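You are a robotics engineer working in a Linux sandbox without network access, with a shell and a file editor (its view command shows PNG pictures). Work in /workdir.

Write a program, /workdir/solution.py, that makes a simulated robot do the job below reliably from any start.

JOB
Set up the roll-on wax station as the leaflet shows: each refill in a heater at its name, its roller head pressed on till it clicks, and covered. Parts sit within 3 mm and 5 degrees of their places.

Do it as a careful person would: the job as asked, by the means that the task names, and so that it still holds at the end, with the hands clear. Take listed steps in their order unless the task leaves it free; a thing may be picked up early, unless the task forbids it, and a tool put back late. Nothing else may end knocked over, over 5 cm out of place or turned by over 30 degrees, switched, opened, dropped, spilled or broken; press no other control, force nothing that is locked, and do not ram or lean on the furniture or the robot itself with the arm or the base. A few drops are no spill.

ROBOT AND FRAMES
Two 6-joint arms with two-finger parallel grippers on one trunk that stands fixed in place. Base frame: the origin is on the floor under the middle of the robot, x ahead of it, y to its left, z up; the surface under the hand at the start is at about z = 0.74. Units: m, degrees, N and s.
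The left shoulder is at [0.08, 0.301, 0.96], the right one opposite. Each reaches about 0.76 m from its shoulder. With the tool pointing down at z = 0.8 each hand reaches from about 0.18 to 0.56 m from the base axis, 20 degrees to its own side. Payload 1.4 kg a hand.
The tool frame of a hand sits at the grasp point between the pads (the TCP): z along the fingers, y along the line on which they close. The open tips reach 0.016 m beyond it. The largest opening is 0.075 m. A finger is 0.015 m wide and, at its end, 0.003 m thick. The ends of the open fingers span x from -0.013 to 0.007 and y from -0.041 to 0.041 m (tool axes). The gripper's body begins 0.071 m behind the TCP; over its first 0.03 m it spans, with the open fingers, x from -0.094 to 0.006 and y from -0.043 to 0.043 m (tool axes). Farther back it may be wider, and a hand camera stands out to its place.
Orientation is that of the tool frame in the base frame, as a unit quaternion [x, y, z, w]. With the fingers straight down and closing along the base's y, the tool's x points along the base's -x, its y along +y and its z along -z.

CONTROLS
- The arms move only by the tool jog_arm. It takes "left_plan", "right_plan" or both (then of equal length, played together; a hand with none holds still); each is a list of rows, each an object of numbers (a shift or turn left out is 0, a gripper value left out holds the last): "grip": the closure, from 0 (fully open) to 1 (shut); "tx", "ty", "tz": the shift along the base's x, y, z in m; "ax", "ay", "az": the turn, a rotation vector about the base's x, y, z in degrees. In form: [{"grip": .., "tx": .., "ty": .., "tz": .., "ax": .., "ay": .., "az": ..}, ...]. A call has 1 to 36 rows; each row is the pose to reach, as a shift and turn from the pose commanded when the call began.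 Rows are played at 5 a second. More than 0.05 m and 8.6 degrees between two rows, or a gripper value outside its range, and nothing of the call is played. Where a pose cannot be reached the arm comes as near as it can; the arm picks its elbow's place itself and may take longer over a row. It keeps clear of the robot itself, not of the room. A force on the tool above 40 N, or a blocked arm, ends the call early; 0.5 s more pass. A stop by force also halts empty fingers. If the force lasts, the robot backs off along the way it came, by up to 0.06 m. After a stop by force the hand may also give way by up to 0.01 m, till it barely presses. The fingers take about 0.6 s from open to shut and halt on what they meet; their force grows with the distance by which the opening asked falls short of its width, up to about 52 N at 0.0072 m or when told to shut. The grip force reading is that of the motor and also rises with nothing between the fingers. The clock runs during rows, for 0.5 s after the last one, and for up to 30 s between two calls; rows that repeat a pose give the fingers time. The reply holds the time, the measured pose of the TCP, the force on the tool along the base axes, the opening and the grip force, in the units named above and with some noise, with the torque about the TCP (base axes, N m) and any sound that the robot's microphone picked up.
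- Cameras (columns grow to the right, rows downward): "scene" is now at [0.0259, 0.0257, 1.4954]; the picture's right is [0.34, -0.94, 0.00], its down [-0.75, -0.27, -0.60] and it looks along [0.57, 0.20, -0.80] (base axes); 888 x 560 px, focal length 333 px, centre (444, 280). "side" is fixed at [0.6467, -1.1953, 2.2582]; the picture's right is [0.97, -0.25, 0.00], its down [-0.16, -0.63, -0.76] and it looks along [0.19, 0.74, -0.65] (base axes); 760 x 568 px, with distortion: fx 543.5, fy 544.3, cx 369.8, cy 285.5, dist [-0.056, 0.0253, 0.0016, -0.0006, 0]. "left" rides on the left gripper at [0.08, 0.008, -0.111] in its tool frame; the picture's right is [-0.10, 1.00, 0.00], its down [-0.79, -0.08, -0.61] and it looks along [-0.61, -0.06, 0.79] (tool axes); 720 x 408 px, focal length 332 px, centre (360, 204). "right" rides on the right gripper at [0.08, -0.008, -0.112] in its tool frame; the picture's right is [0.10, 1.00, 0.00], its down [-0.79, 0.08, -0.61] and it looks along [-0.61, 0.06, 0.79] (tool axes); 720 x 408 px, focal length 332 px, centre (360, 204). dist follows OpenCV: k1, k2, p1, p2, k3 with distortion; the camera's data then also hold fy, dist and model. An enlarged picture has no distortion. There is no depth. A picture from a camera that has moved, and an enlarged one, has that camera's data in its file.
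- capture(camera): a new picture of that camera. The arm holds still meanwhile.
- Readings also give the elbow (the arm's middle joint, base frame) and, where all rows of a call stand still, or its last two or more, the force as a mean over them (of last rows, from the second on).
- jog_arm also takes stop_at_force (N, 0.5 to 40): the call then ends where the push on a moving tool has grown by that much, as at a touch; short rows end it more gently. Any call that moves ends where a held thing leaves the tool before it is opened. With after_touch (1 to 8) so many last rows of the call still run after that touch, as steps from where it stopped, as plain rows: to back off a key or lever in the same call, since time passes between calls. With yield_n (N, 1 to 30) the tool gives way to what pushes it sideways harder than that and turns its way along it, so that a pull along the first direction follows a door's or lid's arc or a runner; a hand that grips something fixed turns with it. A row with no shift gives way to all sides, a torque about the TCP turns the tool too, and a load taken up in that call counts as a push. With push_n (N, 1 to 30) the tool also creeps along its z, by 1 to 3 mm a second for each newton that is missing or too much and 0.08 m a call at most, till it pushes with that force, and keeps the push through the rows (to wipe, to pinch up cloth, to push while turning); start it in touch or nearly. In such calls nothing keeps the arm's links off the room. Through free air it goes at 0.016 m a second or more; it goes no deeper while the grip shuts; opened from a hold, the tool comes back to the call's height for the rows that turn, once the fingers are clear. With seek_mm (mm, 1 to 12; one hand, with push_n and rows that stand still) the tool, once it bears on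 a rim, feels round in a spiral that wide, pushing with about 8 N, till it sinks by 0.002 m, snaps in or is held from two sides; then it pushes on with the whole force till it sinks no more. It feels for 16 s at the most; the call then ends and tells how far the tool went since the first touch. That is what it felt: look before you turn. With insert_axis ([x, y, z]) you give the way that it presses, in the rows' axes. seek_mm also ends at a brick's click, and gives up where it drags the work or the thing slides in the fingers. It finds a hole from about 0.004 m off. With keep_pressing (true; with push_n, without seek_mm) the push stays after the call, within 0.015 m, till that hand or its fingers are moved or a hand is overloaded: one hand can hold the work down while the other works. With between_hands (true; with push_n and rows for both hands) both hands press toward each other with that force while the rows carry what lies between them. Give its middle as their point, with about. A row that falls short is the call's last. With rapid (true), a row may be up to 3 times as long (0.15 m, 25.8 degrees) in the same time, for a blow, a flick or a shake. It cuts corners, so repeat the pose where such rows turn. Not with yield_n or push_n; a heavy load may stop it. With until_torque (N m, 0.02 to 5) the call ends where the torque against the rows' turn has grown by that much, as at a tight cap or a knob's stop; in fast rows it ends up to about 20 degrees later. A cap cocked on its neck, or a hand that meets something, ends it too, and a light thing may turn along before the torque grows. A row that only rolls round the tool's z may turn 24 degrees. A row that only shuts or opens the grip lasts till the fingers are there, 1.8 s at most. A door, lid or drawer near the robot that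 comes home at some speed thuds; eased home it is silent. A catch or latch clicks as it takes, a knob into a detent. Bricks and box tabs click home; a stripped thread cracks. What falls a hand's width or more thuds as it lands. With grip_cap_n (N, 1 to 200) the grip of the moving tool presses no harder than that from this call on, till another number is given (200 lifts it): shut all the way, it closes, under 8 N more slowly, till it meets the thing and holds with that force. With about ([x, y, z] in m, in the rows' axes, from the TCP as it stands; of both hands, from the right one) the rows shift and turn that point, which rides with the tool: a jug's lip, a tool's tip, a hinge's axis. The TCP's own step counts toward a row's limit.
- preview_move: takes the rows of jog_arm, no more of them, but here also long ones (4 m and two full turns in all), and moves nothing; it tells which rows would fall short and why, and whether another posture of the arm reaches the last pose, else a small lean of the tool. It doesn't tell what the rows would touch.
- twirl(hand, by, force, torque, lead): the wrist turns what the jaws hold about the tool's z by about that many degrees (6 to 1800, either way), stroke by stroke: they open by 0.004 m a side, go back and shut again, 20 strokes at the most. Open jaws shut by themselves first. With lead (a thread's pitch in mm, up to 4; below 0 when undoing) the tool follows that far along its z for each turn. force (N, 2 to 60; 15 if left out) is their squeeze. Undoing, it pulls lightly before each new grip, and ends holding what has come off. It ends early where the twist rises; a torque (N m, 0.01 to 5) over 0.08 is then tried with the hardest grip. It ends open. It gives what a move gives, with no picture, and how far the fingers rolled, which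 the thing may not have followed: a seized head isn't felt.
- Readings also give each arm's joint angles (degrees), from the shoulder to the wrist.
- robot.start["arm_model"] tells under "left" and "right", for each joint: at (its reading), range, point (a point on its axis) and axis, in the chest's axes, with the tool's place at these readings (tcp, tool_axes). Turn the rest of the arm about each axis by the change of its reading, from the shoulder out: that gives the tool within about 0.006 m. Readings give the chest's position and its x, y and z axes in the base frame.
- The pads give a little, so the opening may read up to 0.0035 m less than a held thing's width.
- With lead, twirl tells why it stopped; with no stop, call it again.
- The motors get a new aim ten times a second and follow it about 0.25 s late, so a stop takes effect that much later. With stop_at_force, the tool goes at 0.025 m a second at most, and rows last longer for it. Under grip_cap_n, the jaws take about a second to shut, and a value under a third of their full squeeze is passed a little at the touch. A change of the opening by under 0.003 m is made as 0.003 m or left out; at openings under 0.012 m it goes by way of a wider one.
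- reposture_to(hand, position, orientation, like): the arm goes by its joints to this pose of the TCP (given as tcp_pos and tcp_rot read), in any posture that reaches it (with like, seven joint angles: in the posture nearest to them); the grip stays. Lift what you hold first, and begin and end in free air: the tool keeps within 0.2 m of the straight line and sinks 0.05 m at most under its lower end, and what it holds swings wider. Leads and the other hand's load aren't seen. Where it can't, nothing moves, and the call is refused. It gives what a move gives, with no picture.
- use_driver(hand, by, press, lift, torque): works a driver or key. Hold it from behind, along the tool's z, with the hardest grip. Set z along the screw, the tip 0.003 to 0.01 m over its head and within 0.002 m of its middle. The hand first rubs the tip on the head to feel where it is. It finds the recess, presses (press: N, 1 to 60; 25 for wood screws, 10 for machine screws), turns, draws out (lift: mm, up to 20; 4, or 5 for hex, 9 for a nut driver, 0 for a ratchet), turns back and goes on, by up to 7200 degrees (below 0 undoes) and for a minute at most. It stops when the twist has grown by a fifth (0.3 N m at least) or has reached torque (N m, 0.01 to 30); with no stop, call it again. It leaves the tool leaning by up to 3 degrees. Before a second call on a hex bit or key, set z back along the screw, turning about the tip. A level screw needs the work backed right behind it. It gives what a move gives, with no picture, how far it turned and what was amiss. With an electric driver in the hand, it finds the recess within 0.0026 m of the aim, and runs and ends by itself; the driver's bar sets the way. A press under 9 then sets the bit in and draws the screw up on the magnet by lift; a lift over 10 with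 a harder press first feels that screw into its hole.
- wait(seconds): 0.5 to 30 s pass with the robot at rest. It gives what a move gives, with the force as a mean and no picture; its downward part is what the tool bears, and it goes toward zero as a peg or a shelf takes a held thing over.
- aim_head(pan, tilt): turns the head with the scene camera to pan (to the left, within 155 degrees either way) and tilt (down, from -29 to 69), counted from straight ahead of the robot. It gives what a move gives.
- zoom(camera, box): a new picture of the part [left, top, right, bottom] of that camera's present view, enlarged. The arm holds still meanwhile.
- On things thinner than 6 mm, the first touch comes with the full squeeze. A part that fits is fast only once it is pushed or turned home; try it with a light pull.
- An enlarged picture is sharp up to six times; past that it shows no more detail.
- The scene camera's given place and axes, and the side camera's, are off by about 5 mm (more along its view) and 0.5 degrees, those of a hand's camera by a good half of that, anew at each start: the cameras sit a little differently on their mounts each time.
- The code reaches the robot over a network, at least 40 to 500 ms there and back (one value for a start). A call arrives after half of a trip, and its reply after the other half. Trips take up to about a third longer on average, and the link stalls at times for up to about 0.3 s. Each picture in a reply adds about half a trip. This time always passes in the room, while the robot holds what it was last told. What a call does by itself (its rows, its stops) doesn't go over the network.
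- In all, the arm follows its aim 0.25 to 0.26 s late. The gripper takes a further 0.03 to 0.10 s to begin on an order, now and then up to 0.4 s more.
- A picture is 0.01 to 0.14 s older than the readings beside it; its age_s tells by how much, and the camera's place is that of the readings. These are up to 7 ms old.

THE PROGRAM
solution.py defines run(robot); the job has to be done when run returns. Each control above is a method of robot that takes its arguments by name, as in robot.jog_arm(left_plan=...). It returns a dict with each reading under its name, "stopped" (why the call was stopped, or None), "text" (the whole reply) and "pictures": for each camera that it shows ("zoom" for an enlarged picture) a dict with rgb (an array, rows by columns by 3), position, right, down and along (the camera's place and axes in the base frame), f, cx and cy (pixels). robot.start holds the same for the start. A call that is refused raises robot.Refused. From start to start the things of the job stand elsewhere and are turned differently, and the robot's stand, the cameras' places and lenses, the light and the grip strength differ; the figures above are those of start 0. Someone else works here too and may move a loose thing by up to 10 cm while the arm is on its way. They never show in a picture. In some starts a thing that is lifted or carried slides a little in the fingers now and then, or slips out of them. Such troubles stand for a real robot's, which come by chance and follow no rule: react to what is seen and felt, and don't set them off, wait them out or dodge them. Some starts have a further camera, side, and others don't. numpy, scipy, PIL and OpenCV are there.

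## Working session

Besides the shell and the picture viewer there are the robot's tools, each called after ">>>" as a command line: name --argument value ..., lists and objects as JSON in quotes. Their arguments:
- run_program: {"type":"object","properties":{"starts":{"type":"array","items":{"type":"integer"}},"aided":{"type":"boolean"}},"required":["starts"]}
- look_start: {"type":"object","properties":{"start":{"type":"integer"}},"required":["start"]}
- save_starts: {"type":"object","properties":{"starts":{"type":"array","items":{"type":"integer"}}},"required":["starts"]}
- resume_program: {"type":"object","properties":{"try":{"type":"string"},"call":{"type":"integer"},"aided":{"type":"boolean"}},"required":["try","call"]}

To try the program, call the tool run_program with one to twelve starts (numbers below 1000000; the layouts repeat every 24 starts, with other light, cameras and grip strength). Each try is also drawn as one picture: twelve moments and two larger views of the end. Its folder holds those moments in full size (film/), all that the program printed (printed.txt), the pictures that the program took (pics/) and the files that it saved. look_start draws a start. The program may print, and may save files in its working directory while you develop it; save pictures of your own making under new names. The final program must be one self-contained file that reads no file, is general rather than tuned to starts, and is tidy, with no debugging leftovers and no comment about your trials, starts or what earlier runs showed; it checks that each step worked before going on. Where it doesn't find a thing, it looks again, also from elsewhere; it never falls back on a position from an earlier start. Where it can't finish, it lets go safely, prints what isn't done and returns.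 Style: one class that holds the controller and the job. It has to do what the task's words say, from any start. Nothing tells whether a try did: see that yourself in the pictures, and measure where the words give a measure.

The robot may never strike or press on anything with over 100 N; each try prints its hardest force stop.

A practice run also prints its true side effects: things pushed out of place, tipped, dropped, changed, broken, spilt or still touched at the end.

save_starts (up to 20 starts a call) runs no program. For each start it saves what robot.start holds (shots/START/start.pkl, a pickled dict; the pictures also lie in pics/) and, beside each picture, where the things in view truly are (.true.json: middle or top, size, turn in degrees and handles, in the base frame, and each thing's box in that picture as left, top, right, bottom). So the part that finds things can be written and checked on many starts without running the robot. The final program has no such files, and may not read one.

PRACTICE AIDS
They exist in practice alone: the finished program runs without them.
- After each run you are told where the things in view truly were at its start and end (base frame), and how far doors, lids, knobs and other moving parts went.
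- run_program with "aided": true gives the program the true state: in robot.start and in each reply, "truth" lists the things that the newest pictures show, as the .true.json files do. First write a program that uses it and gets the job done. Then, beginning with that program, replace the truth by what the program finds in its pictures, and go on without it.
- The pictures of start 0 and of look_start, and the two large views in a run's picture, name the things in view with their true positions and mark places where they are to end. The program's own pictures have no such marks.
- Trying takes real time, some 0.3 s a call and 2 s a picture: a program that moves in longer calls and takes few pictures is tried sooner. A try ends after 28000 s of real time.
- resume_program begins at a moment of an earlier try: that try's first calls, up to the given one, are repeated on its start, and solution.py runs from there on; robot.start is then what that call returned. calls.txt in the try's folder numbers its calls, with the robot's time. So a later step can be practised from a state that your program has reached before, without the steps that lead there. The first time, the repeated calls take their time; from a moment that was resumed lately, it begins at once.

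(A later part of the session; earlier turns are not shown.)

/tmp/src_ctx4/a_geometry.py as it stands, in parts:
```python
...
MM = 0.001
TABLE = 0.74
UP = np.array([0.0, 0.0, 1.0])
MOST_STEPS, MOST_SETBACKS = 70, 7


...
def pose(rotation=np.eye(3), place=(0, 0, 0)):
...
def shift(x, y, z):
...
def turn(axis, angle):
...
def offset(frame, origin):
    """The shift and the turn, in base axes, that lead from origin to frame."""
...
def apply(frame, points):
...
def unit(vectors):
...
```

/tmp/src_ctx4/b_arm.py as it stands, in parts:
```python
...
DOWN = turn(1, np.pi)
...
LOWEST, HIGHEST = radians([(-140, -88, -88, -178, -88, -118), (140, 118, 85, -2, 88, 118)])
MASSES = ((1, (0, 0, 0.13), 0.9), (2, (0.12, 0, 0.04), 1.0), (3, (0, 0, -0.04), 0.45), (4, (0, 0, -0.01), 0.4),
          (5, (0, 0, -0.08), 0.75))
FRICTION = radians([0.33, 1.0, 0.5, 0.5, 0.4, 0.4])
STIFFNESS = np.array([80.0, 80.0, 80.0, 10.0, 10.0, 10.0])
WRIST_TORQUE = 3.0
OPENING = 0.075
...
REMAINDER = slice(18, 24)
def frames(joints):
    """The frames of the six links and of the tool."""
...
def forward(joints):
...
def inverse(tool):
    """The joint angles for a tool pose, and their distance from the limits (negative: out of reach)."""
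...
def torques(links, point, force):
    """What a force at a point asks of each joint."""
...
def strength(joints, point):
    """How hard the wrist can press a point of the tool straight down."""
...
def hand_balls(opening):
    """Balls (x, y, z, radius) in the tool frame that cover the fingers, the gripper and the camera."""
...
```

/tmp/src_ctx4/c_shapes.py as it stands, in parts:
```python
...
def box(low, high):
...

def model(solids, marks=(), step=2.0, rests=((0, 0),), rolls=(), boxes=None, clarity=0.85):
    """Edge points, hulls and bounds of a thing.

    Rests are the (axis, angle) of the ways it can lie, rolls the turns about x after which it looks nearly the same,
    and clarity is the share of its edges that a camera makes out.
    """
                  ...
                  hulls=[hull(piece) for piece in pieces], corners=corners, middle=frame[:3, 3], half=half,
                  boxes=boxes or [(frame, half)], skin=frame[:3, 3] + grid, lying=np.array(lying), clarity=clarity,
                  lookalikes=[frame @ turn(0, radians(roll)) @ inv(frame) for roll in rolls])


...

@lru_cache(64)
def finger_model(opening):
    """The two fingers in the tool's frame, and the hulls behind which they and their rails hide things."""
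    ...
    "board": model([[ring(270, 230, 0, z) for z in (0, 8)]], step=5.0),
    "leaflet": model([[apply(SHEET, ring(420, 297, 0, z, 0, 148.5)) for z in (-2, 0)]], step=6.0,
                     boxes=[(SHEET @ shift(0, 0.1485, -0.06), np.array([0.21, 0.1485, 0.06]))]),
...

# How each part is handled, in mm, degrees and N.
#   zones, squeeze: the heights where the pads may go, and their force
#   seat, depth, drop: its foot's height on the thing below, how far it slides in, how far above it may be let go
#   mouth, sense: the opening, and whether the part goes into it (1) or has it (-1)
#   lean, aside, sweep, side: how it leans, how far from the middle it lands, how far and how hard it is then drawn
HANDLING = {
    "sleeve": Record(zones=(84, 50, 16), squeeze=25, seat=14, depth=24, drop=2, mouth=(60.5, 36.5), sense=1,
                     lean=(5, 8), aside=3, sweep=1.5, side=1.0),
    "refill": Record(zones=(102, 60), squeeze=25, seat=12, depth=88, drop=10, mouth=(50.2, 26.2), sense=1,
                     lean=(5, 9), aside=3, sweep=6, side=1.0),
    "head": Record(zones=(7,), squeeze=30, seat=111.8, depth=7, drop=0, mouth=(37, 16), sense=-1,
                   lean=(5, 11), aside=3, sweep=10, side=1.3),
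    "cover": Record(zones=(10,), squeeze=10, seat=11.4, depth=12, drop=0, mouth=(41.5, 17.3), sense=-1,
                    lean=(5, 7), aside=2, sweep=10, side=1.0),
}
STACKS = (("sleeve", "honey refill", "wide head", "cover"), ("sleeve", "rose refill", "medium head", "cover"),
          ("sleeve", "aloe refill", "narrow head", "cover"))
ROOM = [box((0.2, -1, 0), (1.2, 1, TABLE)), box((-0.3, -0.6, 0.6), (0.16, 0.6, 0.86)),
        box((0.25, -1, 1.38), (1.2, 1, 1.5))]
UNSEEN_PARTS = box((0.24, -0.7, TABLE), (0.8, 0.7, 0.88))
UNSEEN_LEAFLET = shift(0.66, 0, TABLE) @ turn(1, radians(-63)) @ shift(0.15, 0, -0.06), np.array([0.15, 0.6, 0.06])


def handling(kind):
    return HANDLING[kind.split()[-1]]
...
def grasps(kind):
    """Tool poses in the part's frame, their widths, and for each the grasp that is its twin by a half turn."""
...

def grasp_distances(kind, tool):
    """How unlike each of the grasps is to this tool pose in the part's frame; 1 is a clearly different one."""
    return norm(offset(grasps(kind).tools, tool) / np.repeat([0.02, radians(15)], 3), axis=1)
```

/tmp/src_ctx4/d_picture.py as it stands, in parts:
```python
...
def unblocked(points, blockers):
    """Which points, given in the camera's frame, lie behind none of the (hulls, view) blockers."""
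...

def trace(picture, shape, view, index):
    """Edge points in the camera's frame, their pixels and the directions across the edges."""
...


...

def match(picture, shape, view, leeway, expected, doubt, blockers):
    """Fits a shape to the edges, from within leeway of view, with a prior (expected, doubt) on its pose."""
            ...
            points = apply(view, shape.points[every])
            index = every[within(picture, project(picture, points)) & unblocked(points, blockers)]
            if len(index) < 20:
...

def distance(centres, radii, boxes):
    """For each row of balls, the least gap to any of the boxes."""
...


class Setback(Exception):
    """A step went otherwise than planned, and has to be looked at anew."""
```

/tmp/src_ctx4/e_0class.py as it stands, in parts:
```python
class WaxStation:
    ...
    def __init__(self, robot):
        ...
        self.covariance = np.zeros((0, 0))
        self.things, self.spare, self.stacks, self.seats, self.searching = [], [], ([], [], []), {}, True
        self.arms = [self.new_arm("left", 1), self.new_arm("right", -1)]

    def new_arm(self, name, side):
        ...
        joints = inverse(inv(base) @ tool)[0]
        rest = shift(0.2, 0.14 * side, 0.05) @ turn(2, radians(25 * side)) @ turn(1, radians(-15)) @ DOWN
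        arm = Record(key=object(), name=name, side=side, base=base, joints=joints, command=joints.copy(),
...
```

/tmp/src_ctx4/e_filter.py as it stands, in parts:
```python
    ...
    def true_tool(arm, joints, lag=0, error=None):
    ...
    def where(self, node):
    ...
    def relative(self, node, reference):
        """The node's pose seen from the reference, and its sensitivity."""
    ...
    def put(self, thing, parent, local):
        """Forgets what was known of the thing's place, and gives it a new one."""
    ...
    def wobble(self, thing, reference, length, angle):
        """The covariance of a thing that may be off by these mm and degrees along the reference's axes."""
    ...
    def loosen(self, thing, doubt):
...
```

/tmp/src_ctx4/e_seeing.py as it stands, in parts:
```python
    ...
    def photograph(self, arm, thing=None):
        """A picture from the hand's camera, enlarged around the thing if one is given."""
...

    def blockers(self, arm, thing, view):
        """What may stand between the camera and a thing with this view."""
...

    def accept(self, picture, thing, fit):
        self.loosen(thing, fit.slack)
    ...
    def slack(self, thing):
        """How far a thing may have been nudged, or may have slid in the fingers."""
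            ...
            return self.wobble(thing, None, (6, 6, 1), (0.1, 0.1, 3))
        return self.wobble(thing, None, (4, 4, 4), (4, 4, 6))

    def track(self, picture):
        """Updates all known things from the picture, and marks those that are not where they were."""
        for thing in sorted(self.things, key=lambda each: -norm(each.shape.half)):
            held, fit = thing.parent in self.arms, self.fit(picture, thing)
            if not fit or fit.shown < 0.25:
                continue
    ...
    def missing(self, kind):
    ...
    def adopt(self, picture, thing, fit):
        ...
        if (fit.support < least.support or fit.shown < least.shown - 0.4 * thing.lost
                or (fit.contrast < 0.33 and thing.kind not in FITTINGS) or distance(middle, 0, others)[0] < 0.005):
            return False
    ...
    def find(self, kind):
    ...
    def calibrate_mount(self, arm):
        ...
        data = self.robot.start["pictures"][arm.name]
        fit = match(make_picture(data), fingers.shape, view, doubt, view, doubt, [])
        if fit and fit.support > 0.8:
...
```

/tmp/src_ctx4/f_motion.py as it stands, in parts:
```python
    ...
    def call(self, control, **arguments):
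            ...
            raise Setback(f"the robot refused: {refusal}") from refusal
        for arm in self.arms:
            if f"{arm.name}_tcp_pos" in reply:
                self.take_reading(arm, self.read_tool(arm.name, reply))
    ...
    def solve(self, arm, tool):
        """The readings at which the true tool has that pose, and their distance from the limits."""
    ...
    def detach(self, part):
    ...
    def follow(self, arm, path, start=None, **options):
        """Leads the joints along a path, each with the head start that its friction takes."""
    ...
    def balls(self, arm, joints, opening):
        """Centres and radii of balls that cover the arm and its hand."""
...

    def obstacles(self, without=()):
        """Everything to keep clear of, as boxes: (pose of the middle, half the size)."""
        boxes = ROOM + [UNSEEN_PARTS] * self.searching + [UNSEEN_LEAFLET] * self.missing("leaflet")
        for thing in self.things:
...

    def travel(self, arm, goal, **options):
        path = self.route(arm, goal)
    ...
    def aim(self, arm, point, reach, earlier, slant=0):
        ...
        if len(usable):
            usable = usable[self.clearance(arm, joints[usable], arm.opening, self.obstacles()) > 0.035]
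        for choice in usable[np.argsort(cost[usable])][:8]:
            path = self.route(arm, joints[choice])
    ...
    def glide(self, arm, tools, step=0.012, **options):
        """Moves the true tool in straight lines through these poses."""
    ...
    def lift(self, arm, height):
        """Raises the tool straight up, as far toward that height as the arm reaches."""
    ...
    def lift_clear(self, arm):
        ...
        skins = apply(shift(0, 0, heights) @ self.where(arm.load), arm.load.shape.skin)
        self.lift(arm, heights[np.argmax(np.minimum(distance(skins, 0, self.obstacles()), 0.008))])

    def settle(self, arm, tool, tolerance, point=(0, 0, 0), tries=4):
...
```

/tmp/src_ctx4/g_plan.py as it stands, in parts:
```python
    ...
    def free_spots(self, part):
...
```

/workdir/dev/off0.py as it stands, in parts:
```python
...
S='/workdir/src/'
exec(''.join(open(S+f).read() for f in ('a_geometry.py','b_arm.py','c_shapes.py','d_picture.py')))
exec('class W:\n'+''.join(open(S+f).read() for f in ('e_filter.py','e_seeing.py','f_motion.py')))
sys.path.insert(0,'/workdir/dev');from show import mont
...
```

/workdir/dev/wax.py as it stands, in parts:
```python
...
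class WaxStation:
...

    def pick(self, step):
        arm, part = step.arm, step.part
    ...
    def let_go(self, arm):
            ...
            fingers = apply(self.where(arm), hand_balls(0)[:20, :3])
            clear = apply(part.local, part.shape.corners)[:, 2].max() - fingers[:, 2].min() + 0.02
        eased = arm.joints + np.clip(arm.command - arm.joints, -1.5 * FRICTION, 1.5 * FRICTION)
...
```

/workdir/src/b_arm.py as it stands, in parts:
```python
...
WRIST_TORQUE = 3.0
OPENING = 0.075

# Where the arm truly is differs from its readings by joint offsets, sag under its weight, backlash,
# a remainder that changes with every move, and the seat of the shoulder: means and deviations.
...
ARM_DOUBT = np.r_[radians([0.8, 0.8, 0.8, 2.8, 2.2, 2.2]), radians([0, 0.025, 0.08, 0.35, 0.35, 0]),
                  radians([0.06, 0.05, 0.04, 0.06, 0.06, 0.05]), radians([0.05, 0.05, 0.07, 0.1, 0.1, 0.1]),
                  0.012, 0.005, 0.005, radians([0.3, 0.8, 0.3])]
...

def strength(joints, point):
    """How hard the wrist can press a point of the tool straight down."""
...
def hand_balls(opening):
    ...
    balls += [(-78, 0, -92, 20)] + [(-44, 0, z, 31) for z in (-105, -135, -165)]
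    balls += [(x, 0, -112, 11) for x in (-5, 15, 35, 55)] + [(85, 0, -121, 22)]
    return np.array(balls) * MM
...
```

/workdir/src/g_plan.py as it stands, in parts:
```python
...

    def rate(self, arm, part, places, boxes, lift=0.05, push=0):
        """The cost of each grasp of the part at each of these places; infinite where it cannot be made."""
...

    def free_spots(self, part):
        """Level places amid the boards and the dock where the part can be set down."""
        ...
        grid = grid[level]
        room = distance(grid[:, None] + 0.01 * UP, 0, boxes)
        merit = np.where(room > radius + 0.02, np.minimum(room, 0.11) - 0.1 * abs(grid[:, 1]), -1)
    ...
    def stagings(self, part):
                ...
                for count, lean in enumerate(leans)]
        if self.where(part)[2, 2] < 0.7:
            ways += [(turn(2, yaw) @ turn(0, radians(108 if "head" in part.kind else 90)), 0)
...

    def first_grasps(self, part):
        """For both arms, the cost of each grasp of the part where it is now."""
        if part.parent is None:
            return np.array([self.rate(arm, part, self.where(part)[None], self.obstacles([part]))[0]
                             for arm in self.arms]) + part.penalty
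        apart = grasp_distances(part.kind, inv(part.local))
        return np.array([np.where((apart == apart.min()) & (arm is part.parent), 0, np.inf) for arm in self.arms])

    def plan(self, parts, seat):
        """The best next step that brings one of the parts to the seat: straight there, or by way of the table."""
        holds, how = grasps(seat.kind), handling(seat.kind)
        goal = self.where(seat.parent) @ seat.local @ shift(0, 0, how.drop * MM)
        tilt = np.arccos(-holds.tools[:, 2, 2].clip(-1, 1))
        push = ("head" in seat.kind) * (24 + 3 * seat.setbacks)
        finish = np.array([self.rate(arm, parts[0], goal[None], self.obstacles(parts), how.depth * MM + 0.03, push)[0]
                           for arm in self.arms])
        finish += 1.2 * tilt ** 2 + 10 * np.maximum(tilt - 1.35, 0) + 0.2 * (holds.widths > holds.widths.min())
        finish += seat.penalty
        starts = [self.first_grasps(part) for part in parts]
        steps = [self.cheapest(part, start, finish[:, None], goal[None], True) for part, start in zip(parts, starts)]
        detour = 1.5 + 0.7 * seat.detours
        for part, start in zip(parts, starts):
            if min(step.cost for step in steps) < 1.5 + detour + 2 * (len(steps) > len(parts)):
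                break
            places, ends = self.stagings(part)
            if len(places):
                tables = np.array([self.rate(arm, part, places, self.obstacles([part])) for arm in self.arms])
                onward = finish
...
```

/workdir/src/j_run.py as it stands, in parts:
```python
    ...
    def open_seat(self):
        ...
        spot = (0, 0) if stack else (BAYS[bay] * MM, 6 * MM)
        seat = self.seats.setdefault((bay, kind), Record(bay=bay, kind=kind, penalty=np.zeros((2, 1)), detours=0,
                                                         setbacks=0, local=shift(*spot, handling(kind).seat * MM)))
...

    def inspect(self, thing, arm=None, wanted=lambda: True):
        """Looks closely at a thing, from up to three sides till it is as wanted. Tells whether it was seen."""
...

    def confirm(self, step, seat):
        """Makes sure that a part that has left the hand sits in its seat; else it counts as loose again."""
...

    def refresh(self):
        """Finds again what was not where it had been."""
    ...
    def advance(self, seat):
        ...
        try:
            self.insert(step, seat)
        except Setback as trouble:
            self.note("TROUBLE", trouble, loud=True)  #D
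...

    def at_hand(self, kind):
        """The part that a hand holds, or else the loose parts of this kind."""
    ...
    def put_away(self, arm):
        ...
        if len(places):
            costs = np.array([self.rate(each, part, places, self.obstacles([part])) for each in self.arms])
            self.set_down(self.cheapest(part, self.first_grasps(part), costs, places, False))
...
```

```bash
cd /workdir; rm -f .gitignore; mkdir -p dev/bak; cp -r src dev/bak/ctx4; cat > /tmp/e.py <<'E'
exec(open('/workdir/dev/ed.py').read())
# ---- arm
cut('b_arm.py','def strength(','@lru_cache(64)\ndef hand_balls','''def strength(joints, point, direction):
    """How hard the wrist can press a point of the tool in this direction."""
    links = frames(joints)
    return WRIST_TORQUE / abs(torques(links, links[-1][..., :3, :] @ np.r_[point, 1], direction)[..., 3:]).max(-1)


def deviation(joints, lag, error):
    """How far the links stand from where the motors read them, when these lag so far behind their commands."""
    links = frames(joints)
    weight = sum(torques(links, links[j][..., :3, :] @ np.r_[place, 1], -9.8 * mass * UP) * (np.arange(6) <= j)
                 for j, place, mass in MASSES)
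    load = weight - STIFFNESS * (lag - np.clip(lag, -1.5 * FRICTION, 1.5 * FRICTION))
    backlash = np.clip(lag / FRICTION, -1, 1)
    return error[..., :6] + error[..., 6:12] * load + error[..., 12:18] * backlash + error[..., REMAINDER]


''')
sub('b_arm.py','radians([0.05, 0.05, 0.07, 0.1, 0.1, 0.1])','radians([0.06, 0.06, 0.09, 0.14, 0.14, 0.14])')
sub('b_arm.py','sag under its weight','sag under its load')
sub('b_arm.py','[(85, 0, -121, 22)]','[(85, 0, -121, 28)]')
sub('b_arm.py','OPENING = 0.075\n','OPENING = 0.075\nFINGERTIP = np.array([1.2, 0, 14.3]) * MM\n')
# ---- shapes
sub('c_shapes.py','boxes=None, clarity=0.85):','boxes=None, clarity=0.85, roughness=0.15):')
sub('c_shapes.py','''    and clarity is the share of its edges that a camera makes out.''','''    clarity is the share of its edges that a camera makes out, and roughness how far these may be off the drawing.''')
sub('c_shapes.py','''clarity=clarity,
                  lookalikes''','''clarity=clarity,
                  roughness=roughness, lookalikes''')
sub('c_shapes.py','''for z in (-2, 0)]], step=6.0,''','''for z in (-2, 0)]], step=6.0, roughness=3,''')
cut('c_shapes.py','# How each part is handled','STACKS =','''# How each part is handled, in mm, degrees and N.
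#   zones, squeeze: the heights where the pads may go, and their force
#   seat, depth: its foot's height on the thing below, and how far it slides in
#   mouth, sense: the opening, and whether the part goes into it (1) or has it (-1)
#   lean, aside, sweep, side: how it leans, how far from the middle it lands, how far and how hard it is then drawn
#   stages: the axes along which it is drawn, and how deep it is led meanwhile
#   push, drop: how hard it is then pressed, or else from how far above its seat it is let go
#   entered, placed: how far above its seat it may be once it has found the opening, and once it has been let go
HANDLING = {
    "sleeve": Record(zones=(84, 50, 16), squeeze=25, seat=14, depth=24, mouth=(60.5, 36.5), sense=1,
                     lean=(5, 8), aside=3, sweep=1.5, side=1.0, stages=[((1, 1), 7)],
                     push=0, drop=2, entered=20.5, placed=4),
    "refill": Record(zones=(102, 60), squeeze=25, seat=12, depth=88, mouth=(50.2, 26.2), sense=1,
                     lean=(5, 9), aside=3, sweep=6, side=1.0, stages=[((1, 1), 7)],
                     push=0, drop=10, entered=84.5, placed=4),
    "head": Record(zones=(9.5,), squeeze=30, seat=111.8, depth=7, mouth=(37, 16), sense=-1,
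                   lean=(5, 11), aside=3, sweep=10, side=1.3, stages=[((1, 1), 7)],
                   push=8, drop=0, entered=5.5, placed=6),
    "cover": Record(zones=(15,), squeeze=20, seat=11.4, depth=12, mouth=(41.5, 17.3), sense=-1,
                    lean=(5, 10), aside=2, sweep=8, side=1.0, stages=[((0, 1), 7), ((1, 0), 12)],
                    push=5, drop=0, entered=2.5, placed=2.2),
}
CORNERS = ((1, 1), (-1, -1), (1, -1), (-1, 1))
''')
cut('c_shapes.py','ROOM =','UNSEEN_PARTS','''TABLE_TOP = box((0.2, -1, 0), (1.2, 1, TABLE))
ROOM = [box((-0.3, -0.6, 0.6), (0.19, 0.6, 0.895)), box((0.25, -1, 1.38), (1.2, 1, 1.5))]
''')
cut('c_shapes.py','def grasp_distances',None,'''def grasp_distances(kind, tool):
    """How unlike each of the grasps is to this tool pose in the part's frame; 1 is a clearly different one."""
    return norm(offset(grasps(kind).tools, tool) / np.repeat([0.02, radians(15)], 3), axis=1)


@lru_cache(64)
def entry(kind, corner):
    """Poses over its seat, and the forces, that lead a part in by one corner.

    Leaning, it is set into the opening, drawn to that corner, righted and drawn back to the middle.
    """
    how, corner = handling(kind), np.array(corner)
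    rows = [dict(depth=-10, aside=np.full(2, how.aside), lean=np.array(how.lean), side=np.zeros(2), down=0)]

    def ramp(count, **goal):
        last = rows[-1]
        rows.extend({key: value + (goal.get(key, value) - value) * share for key, value in last.items()}
                    for share in np.arange(1, count + 1) / count)

    ramp(3, depth=1)
    ramp(2, depth=3, down=1.5)
    for axes, depth in how.stages:
        axes, now = np.array(axes), rows[-1]
        ramp(8, depth=depth - 3, aside=np.where(axes, -how.sweep, now["aside"]), side=axes * how.side)
        ramp(7, depth=depth, lean=now["lean"] * (1 - axes))
        ramp(7, aside=now["aside"] * (1 - axes), side=0, down=2.2)
    depth, aside, lean, side, down = (np.array([row[key] for row in rows]) for key in rows[0])
    pivot, lean = shift(*(corner * how.mouth / 2 * MM), 0), radians(lean * corner)
    places = shift(*(-how.sense * aside * corner * MM).T, (how.depth - depth) * MM)
    return Record(poses=places @ pivot @ turn(0, -lean[:, 1]) @ turn(1, lean[:, 0]) @ inv(pivot),
                  forces=np.c_[how.sense * side * corner, -down])


@lru_cache(1)
def pressings():
    """Tool poses in a head's frame with the fingertips astride its roller."""
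    half, across, along = np.reshape(np.meshgrid([0, np.pi], radians(np.arange(-30, 31, 5)),
                                                 radians(np.arange(-45, 46, 5))), (3, -1))
    return (shift(0, 0, 0.0244) @ turn(2, half) @ turn(0, across) @ shift(0, 0, 0.0049) @ turn(1, -along) @ DOWN
            @ shift(-0.004 * np.sign(along), 0, 0) @ pose(place=-FINGERTIP))

''')
# ---- picture
sub('d_picture.py','''def trace(''','''def past_balls(points, centres, radii):
    """Which points, given in the camera's frame, lie behind none of the balls."""
    nearest = np.clip(points @ centres.T / (points ** 2).sum(1)[:, None], 0, 1)[..., None] * points[:, None]
    return (norm(nearest - centres, axis=2) >= radii).all(1)


def trace(''')
sub('d_picture.py','expected, doubt, blockers):','expected, doubt, in_sight):')
sub('d_picture.py','& unblocked(points, blockers)]','& in_sight(points)]')
cut('d_picture.py','def distance(','class Setback','''def gaps_to(boxes, centres, radii=0):
    """For each row of balls, the least gap to each of the boxes."""
    gaps = np.ones((len(centres), len(boxes)))
    low, high = centres.min((0, 1)), centres.max((0, 1))
    for column, (frame, half) in enumerate(boxes):
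        if norm(frame[:3, 3] - np.clip(frame[:3, 3], low, high)) < norm(half) + 0.1:
            beyond = abs((centres - frame[:3, 3]) @ frame[:3, :3]) - half
            outside = np.sqrt((np.maximum(beyond, 0) ** 2).sum(-1))
            gaps[:, column] = (outside + np.minimum(beyond.max(-1), 0) - radii).min(-1)
    return gaps


''')
sub('e_0class.py','rest = shift(0.2, 0.14 * side, 0.05) @ turn(2, radians(25 * side)) @ turn(1, radians(-15)) @ DOWN','rest = shift(0.24, 0.14 * side, 0.08) @ turn(2, radians(-27 * side)) @ turn(1, radians(-45)) @ DOWN')
# ---- seeing
cut('e_seeing.py','    def blockers(','    def accept(','''    def sight_test(self, arm, thing, view):
        """A test of which points around a thing with this view are hidden neither by other things nor by the arms."""
        back, second = inv(self.where(arm.camera)), self.other(arm)
        blockers = [(finger_model(round(each.opening, 3)).screens, back @ self.where(each)) for each in self.arms]
        middle = apply(view, thing.shape.middle[None])[0]
        for other in self.things:
            if other is not thing and other.kind != "board" and not other.lost:
                place = back @ self.where(other)
                theirs = apply(place, other.shape.middle[None])[0]
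                sight = np.clip(theirs @ middle / (middle @ middle), 0, 1) * middle
                if norm(theirs - sight) < norm(thing.shape.half) + norm(other.shape.half):
                    blockers.append((other.shape.hulls, place))
        centres, radii = self.balls(second, second.joints, second.opening)
        centres, radii = apply(back, centres[radii > 0]), radii[radii > 0]
        return lambda points: unblocked(points, blockers) & past_balls(points, centres, radii)

    def fit(self, picture, thing, slack=0, leeway=None):
        """Matches the thing where it is expected, give or take the slack."""
        view, slopes = self.relative(thing, picture.arm.camera)
        if apply(view, thing.shape.corners)[:, 2].min() < 0.02:
            return None
        share = thing.shape.roughness * MM / norm(thing.shape.half)
        sight = view[:3, 3] @ view[:3, :3] + thing.shape.middle
        noise = self.wobble(thing, thing, thing.shape.roughness, np.degrees(1.3 * share))
        noise[:3, :3] += np.outer(sight, sight) * share ** 2
        if thing.parent is picture.arm and not np.any(slack):
            noise += self.wobble(thing, thing.parent, 0.1, (0.1, np.degrees(10 * share), 0.1))
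        doubt = slopes @ self.covariance @ slopes.T + noise + slack
        fit = match(picture, thing.shape, view, doubt if leeway is None else leeway, view, doubt,
                    self.sight_test(picture.arm, thing, view))
        if fit:
            fit.noise, fit.slack = noise, slack
        return fit

''')
sub('e_seeing.py','''        return self.wobble(thing, None, (4, 4, 4), (4, 4, 6))''','''        return self.wobble(thing, None, *((2, 3) if thing.parent else (4, (4, 4, 6))))''')
sub('e_seeing.py','''            held, fit = thing.parent in self.arms, self.fit(picture, thing)
''','''            held, fit = thing.parent in self.arms, thing.kind != "leaflet" and self.fit(picture, thing)
''')
sub('e_seeing.py','or distance(middle, 0, others)[0] < 0.005):','or (gaps_to(others, middle) < 0.005).any()):')
sub('e_seeing.py','view, doubt, view, doubt, [])','view, doubt, view, doubt, lambda points: True)')
# ---- motion
cut('f_motion.py','    def obstacles(','    def travel(','''    def floors(self):
        """The table and the boards, as boxes: (pose of the middle, half the size)."""
        return [TABLE_TOP] + [(board.local @ frame, half) for board in self.find("board")
                              for frame, half in board.shape.boxes]

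    def obstacles(self, without=()):
        """Everything else to keep clear of, as boxes."""
        boxes = ROOM + [UNSEEN_PARTS] * self.searching + [UNSEEN_LEAFLET] * self.missing("leaflet")
        for thing in self.things:
            if thing not in without and thing.parent not in self.arms and thing.kind != "board":
                place = self.where(thing)
                boxes = boxes + [(place @ frame, half) for frame, half in thing.shape.boxes]
        return boxes

    def clearance(self, arm, joints, opening, boxes, planned=False):
        """For each of these postures, now or as planned for later, the gaps to the floors, the arms and each box."""
        centres, radii = self.balls(arm, joints, opening)
        floors = self.floors()
        gaps = gaps_to(floors + boxes, centres, radii)
        if arm.load and not planned:
            skins = apply(self.true_tool(arm, joints) @ arm.load.local, arm.load.shape.skin)
            gaps = np.minimum(gaps, gaps_to(floors + boxes, skins))
        camera = centres[:, len(hand_balls(0)) - 1, None]
        own = (norm(camera - centres[:, -12:-3], axis=-1) - radii[-12:-3]).min(1) - 0.02
        other = self.other(arm)
        theirs, their_radii = self.balls(other, other.rest if planned else other.joints, other.opening)
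        near = norm(centres[:, radii > 0.012, None] - theirs[their_radii > 0.012], axis=-1)
        near = (near - their_radii[their_radii > 0.012]).min((1, 2)) - 0.08
        return np.c_[gaps[:, :len(floors)].min(1), own, near, gaps[:, len(floors):]]

    def route(self, arm, goal):
        """A free path of the joints to the goal, raised at its ends where need be, or None."""
        boxes, ends = self.obstacles(), np.array([arm.joints, goal])
        gaps = self.clearance(arm, ends, arm.opening, boxes)
        lifted = ends
        for height in (0.02, 0.04, 0.06):
            joints, margin = inverse(shift(0, 0, height) @ forward(ends))
            lifted = np.where(margin[:, None] > 0, joints, lifted)
        raised = [ends, lifted] + [lifted + radians([0, -back, fold, 0, 0, 0])
                                   for back, fold in ((7, 0), (16, 0), (28, 5), (42, 20))]
        best, least = None, 0.02
        for first, second in sorted(np.ndindex(6, 6), key=sum):
            corners = np.array([ends[0], raised[min(first, 1)][0], raised[first][0], raised[second][1],
                                raised[min(second, 1)][1], goal]).clip(LOWEST + 0.01, HIGHEST - 0.01)
            path = np.concatenate([np.linspace(a, b, 12) for a, b in zip(corners, corners[1:])])
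            steps = offset(forward(path[1:]), forward(path[:-1]))
            way = np.r_[0, np.cumsum(np.maximum(norm(steps[:, :3], axis=1), norm(steps[:, 3:], axis=1) * 0.3))]
            share = np.linspace(0, 1, int(way[-1] / 0.03) + 3)[1:]
            share = way[-1] * share - min(way[-1], 0.3) * 0.11 * np.sin(2 * np.pi * share)
            path = np.transpose([np.interp(share, way, column) for column in path.T])
            needed = np.minimum(gaps[0] + 0.1 * share[:, None], gaps[1] + 0.1 * (way[-1] - share[:, None]))
            found = self.clearance(arm, path, arm.opening, boxes)
            short = (np.minimum(needed, 0.03) - 0.005 - found).max()
            if short <= 0:
                return path
            if short < least and (found > np.minimum(gaps.min(0), 0.006) - 2 * MM).all():
                best, least = path, short
        return best

''')
sub('f_motion.py','arm.opening, self.obstacles()) > 0.035]','arm.opening, self.obstacles()).min(1) > 0.035]')
sub('f_motion.py','''        self.lift(arm, heights[np.argmax(np.minimum(distance(skins, 0, self.obstacles()), 0.008))])''','''        self.lift(arm, heights[np.argmax(gaps_to(self.obstacles(), skins).min(1).clip(None, 0.008))])''')
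# ---- planning
cut('g_plan.py','    def rate(','    def free_spots(','''    def strain(self, arm, tools, opening, boxes):
        """How awkward each of these tool poses is for want of reach or room; infinite where it cannot be taken."""
        joints, margin = self.solve(arm, tools)
        cost = np.full(len(tools), np.inf)
        lowest = (apply(tools, hand_balls(0)[:, :3])[..., 2] - hand_balls(0)[:, 3]).min(1)
        possible = np.flatnonzero((margin > radians(1.5)) & (lowest > TABLE - 2 * MM))
        for first in range(0, len(possible), 200):
            some = possible[first:first + 200]
            gaps = self.clearance(arm, joints[some], opening, boxes, planned=True)
            gap, reach = gaps[:, 1:].min(1), np.degrees(margin[some])
            value = 0.1 * joints[some, 4] ** 2
            for left, wanted, weight in ((reach, 15, 1), (reach, 5, 4), (gap, 0.02, 1), (gap, 0.006, 4)):
                value += weight * np.maximum(1 - left / wanted, 0) ** 2
            cost[some] = np.where((gap > 0) & (gaps[:, 0] > -2 * MM), value, np.inf)
        return cost

    def rate(self, arm, part, places, lift=0.05, spare=0.014):
        """The cost of each grasp of the part at each of these places, with the fingers opened by the spare."""
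        holds, boxes = grasps(part.kind), self.obstacles([part])
        tools = places[:, None] @ holds.tools
        cost = np.full(tools.shape[:2], np.inf)
        usable = (tools[..., 2, 2] < 0.3) & (abs(tools[..., 2, 1]) < 0.4)
        usable[usable] = self.solve(arm, shift(0, 0, lift) @ tools[usable])[1] > radians(2)
        for width in np.unique(holds.widths):
            some = usable & (holds.widths == width)
            cost[some] = self.strain(arm, tools[some], min(width + spare, OPENING), boxes)
        return cost + 0.4 * np.arccos(-tools[..., 2, 2].clip(-1, 1)) ** 2 + 2 * abs(tools[..., 2, 1])

''')
sub('g_plan.py','room = distance(grid[:, None] + 0.01 * UP, 0, boxes)','room = gaps_to(boxes, grid[:, None] + 0.01 * UP).min(1)')
sub('g_plan.py','if self.where(part)[2, 2] < 0.7:','if part.parent or self.where(part)[2, 2] < 0.7:')
cut('g_plan.py','    def first_grasps(','        starts = [','''    def first_grasps(self, part):
        """For both arms, the cost of each grasp of the part where it is now."""
        if part.parent is None:
            sunk = -gaps_to(self.floors(), apply(part.local, part.shape.corners)[None]).min()
            place = shift(0, 0, max(sunk, 0)) @ part.local
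            return np.array([self.rate(arm, part, place[None])[0] for arm in self.arms]) + part.penalty
        apart = grasp_distances(part.kind, inv(part.local))
        return np.array([np.where((apart == apart.min()) & (arm is part.parent), 0, np.inf) for arm in self.arms])

    def last_grasps(self, part, seat):
        """For both arms, the cost of each grasp with which the part is led in by the best corner and let go."""
        how, home = handling(part.kind), self.where(seat.parent) @ seat.local
        ways = home @ np.array([entry(part.kind, corner).poses[::7] for corner in CORNERS])
        costs = []
        for arm in self.arms:
            leading = self.rate(arm, part, ways.reshape(-1, 4, 4), 0, 0).reshape(*ways.shape[:2], -1).max(1).min(0)
            ending = self.rate(arm, part, home[None] @ shift(0, 0, how.drop * MM), (how.depth - how.drop + 25) * MM)[0]
            costs.append((leading + ending) / 2)
        holds = grasps(part.kind)
        tilt = np.arccos(-holds.tools[:, 2, 2].clip(-1, 1))
        return costs + 1.2 * tilt ** 2 + 10 * np.maximum(tilt - 1.35, 0) + 0.2 * (holds.widths > holds.widths.min())

    def plan(self, parts, seat):
        """The best next step that brings one of the parts to the seat: straight there, or by way of the table."""
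        holds, goal = grasps(seat.kind), self.where(seat.parent) @ seat.local
        finish = self.last_grasps(parts[0], seat) + seat.penalty
''')
sub('g_plan.py','self.rate(arm, part, places, self.obstacles([part])) for arm','self.rate(arm, part, places) for arm')
sub('j_run.py','self.rate(each, part, places, self.obstacles([part]))','self.rate(each, part, places)')
# ---- handling
sub('h_job.py','''self.obstacles())
        for choice in np.flatnonzero((margin > radians(2)) & (gaps > 0.004)):''','''self.obstacles()).min(1)
        usable = np.flatnonzero((margin > radians(1)) & (gaps > 0))
        for choice in sorted(usable, key=lambda each: gaps[each] < 0.008):''')
sub('h_job.py','''    def pick(''','''    def oversee(self, arm, part):
        """Looks at a part near this arm's hand from the other one, which is parked in view of the dock."""
        if part is arm.load:
            self.loosen(part, self.wobble(part, arm, (0.4, 0.1, 0.4), (0.2, 1.5, 0.2)))
        return self.track(self.photograph(self.other(arm), part))

    def pick(''')
sub('h_job.py','fingers[:, 2].min() + 0.02','fingers[:, 2].min() + 0.03')
open('i_insert.py','w').write('''    def bear(self, arm, tools, forces, point):
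        """Leads the tool through these poses; the soft joints turn their head start into the forces at its point."""
        joints = self.solve(arm, tools)[0]
        links = frames(joints)
        path = joints + torques(links, links[-1][..., :3, :] @ np.r_[point, 1], forces) / STIFFNESS
        return self.follow(arm, path[1:], path[0])

    def insert(self, step, seat):
        """Leads the held part to its seat, trying corner after corner, and lets it go there."""
        arm, part, how = step.arm, step.part, handling(step.part.kind)

        def tools(poses):
            return self.where(seat.parent) @ seat.local @ poses @ step.flip @ inv(part.local)

        def upright(height):
            return tools(shift(0, 0, np.array(height) * MM))

        self.go_above(arm, upright(how.depth + np.array([35, 25, 18])))
        self.oversee(arm, part)
        self.watch(arm, seat.parent)
        self.foot("hover", part, seat, step)  #D
        ways = [entry(part.kind, corner) for corner in CORNERS]
        costs = np.array([self.strain(arm, tools(way.poses), arm.opening, self.obstacles()).max() for way in ways])
        for _ in range(3):
            if np.isinf(costs.min()):
                raise Setback(f"there is no room to lead the {part.kind} in")
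            way, costs[costs.argmin()] = ways[costs.argmin()], costs.min() + 1.5
            self.glide(arm, [tools(shift(0, 0, 2 * MM) @ way.poses[0])])
            self.oversee(arm, part)
            self.watch(arm, seat.parent)
            self.settle(arm, tools(way.poses[0]), (1.2, 1.2, 5), part.local[:3, 3])
            self.foot(f"ready {costs} {way.poses[0][:2, 2] * 57}", part, seat, step)  #D
            self.bear(arm, tools(way.poses), way.forces @ self.where(seat.parent)[:3, :3].T, part.local[:3, 3])
            if how.push:
                forces = np.interp(np.arange(12), [0, 5, 8, 11], [2, how.push, how.push, 2])
                self.bear(arm, upright([0] * 12), np.outer(-forces, UP), part.local[:3, 3])
            self.foot("blind", part, seat, step)  #D
            self.oversee(arm, part)
            self.watch(arm)
            self.foot("straight", part, seat, step)  #D
            if self.astray(part, seat)[2] < how.entered:
                break
            self.glide(arm, [upright(how.depth + 12)])
        else:
            raise Setback(f"the {part.kind} does not go in")
        if not how.push:
            self.glide(arm, [upright(how.drop - 2)], step=0.008)
            self.foot("down", part, seat, step)  #D
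        self.let_go(arm)

    def astray(self, part, seat):
        """How far the part's middle is from where it belongs, in mm along the seat's axes."""
        place = inv(self.where(seat.parent) @ seat.local) @ self.where(part)
        return (apply(place, part.shape.middle[None])[0] - part.shape.middle) / MM

    def best_pressings(self, head):
        """For both arms, the cost of each way to press on the head, its force and the direction of that."""
        tools = self.where(head) @ pressings()
        directions = unit(0.1 * unit(tools[:, :3, 2] * [1, 1, 0]) - UP)
        forces = np.array([strength(self.solve(arm, tools)[0], FINGERTIP, directions) for arm in self.arms])
        costs = [self.strain(arm, tools, 0.005, self.obstacles([head]))
                 + self.strain(arm, shift(0, 0, 0.015) @ tools, 0.005, []) for arm in self.arms]
        costs += 0.5 * np.maximum(FIRM_PUSH - forces, 0) + 2 * np.arccos(-tools[:, 2, 2].clip(-1, 1)) ** 2
        return costs, np.minimum(forces, FIRM_PUSH), directions

    def press(self, head, seat):
        """Presses a head that sits on the neck with the fingertips, ever harder till it clicks."""
        costs, forces, directions = self.best_pressings(head)
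        costs += seat.pressed
        hand, way = np.unravel_index(costs.argmin(), costs.shape)
        if np.isinf(costs.min()):
            raise Setback(f"no hand gets at the {head.kind}")
        arm, pressing = self.arms[hand], pressings()[way]
        self.note("pressing", arm.name, costs.min(), forces[hand, way], np.degrees(np.arccos(-pressing[2, 2])), np.degrees(np.arcsin(pressing[2, 1])))  #D
        seat.pressed = seat.pressed + np.outer([each is arm for each in self.arms],
                                               np.exp(-(offset(pressings(), pressing) ** 2).sum(1) / 0.03))

        def tool(height):
            return shift(0, 0, height * MM) @ self.where(head) @ pressing

        def push(first, last):
            each = np.linspace(first, last, 4)[[0, 1, 2, 3, 3, 3]]
            self.bear(arm, np.array([tool(-1)] * 6), np.outer(each, directions[way]), FINGERTIP)
            self.note("   push %.0f" % last, (inv(self.where(head) @ pressing) @ self.where(arm))[:3, 3] / MM, np.degrees(arm.command - arm.joints), self.truth_of(head))  #D

        self.go_above(arm, [tool(far) for far in (35, 25, 15)], opening=0.005, grip_cap_n=200)
        self.watch(arm, head)
        self.glide(arm, [tool(8)])
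        self.watch(arm, head)
        self.settle(arm, tool(6), (1.2, 1.2, 4), FINGERTIP)
        self.note("   ready", (inv(self.where(head) @ pressing) @ self.where(arm))[:3, 3] / MM)  #D
        self.glide(arm, [tool(-1)], step=0.003)
        force = 0
        while force < forces[hand, way] and (force < 12 or not self.clicked):
            last, force = force, min(force + 4, forces[hand, way])
            push(last, force)
        push(force, 0)
        self.lift(arm, 0.04)

''')
sub('a_geometry.py','MOST_STEPS, MOST_SETBACKS = 70, 7','MOST_STEPS, MOST_SETBACKS = 70, 7\nFIRM_PUSH = 28')
sub('f_motion.py','''        for arm in self.arms:
            if f"{arm.name}_tcp_pos" in reply:''','''        self.clicked |= any(sound in str(reply.get("heard")) for sound in ("snap", "click"))
        for arm in self.arms:
            if f"{arm.name}_tcp_pos" in reply:''')
sub('e_0class.py','''self.seats, self.searching = [], [], ([], [], []), {}, True''','''self.seats = [], [], ([], [], []), {}
        self.searching, self.clicked = True, False''')
# ---- job
cut('j_run.py','        seat = self.seats.setdefault','    def inspect(','''        seat = self.seats.setdefault((bay, kind), Record(bay=bay, kind=kind, penalty=0, pressed=0, detours=0, setbacks=0,
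                                                         local=shift(*spot, handling(kind).seat * MM)))
        seat.parent = (stack or [dock])[-1]
        return seat

''')
cut('j_run.py','    def confirm(','    def refresh(','''    def sits(self, part, seat, arm, height):
        """Looks whether a part that no hand touches is over its seat, and less than that height above it."""
        def as_wanted():
            astray = self.astray(part, seat)
            self.note("   sits?", astray, np.degrees(part.local[:2, 2]), self.truth_of(part))  #D
            return norm(astray[:2]) < 5 and -4 < astray[2] < height and norm(part.local[:2, 2]) < radians(8)

        self.loosen(part, self.wobble(part, part, (1, 1, 3), 2))
        return (part in self.oversee(arm, part).seen and as_wanted()
                or self.inspect(part, arm, as_wanted) and as_wanted())

    def confirm(self, step, seat):
        """Makes sure that a part that has left the hand is home, and presses a head; else it counts as loose again."""
        part, home = step.part, seat.local @ step.flip
        self.put(part, seat.parent, home @ shift(0, 0, 0.003 * ("head" in part.kind)))
        done = self.sits(part, seat, step.arm, handling(part.kind).placed)
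        if done and "head" in part.kind:
            for _ in range(3):
                try:
                    self.press(part, seat)
                except Setback:
                    self.note("PRESS TROUBLE", sys.exc_info()[1], loud=True)  #D
                    self.recover()
                done = self.clicked or self.sits(part, seat, step.arm, 0.7)
                if done or part.lost:
                    break
        if not done:
            self.detach(part)
            raise Setback(f"the {part.kind} does not sit in its place")
        self.put(part, seat.parent, home)
        self.loosen(part, self.wobble(part, part, (0.4, 0.4, 0.3), 0.7))
        part.lost = False
        self.stacks[seat.bay].append(part)

''')
cut('j_run.py','        try:\n            self.insert(step, seat)','    def at_hand(','''        self.clicked = False
        try:
            self.insert(step, seat)
        except Setback as trouble:
            self.note("TROUBLE", trouble, loud=True)  #D
            if self.clicked and step.arm.load:
                self.let_go(step.arm)
            if step.arm.load or norm(self.astray(step.part, seat)[:2]) > 15:
                raise trouble
            self.recover()
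        self.confirm(step, seat)

''')
E
python3 /tmp/e.py && python3 dev/mk.py && grep -n "distance(" src/*.py
```

```text
1749 lines
```

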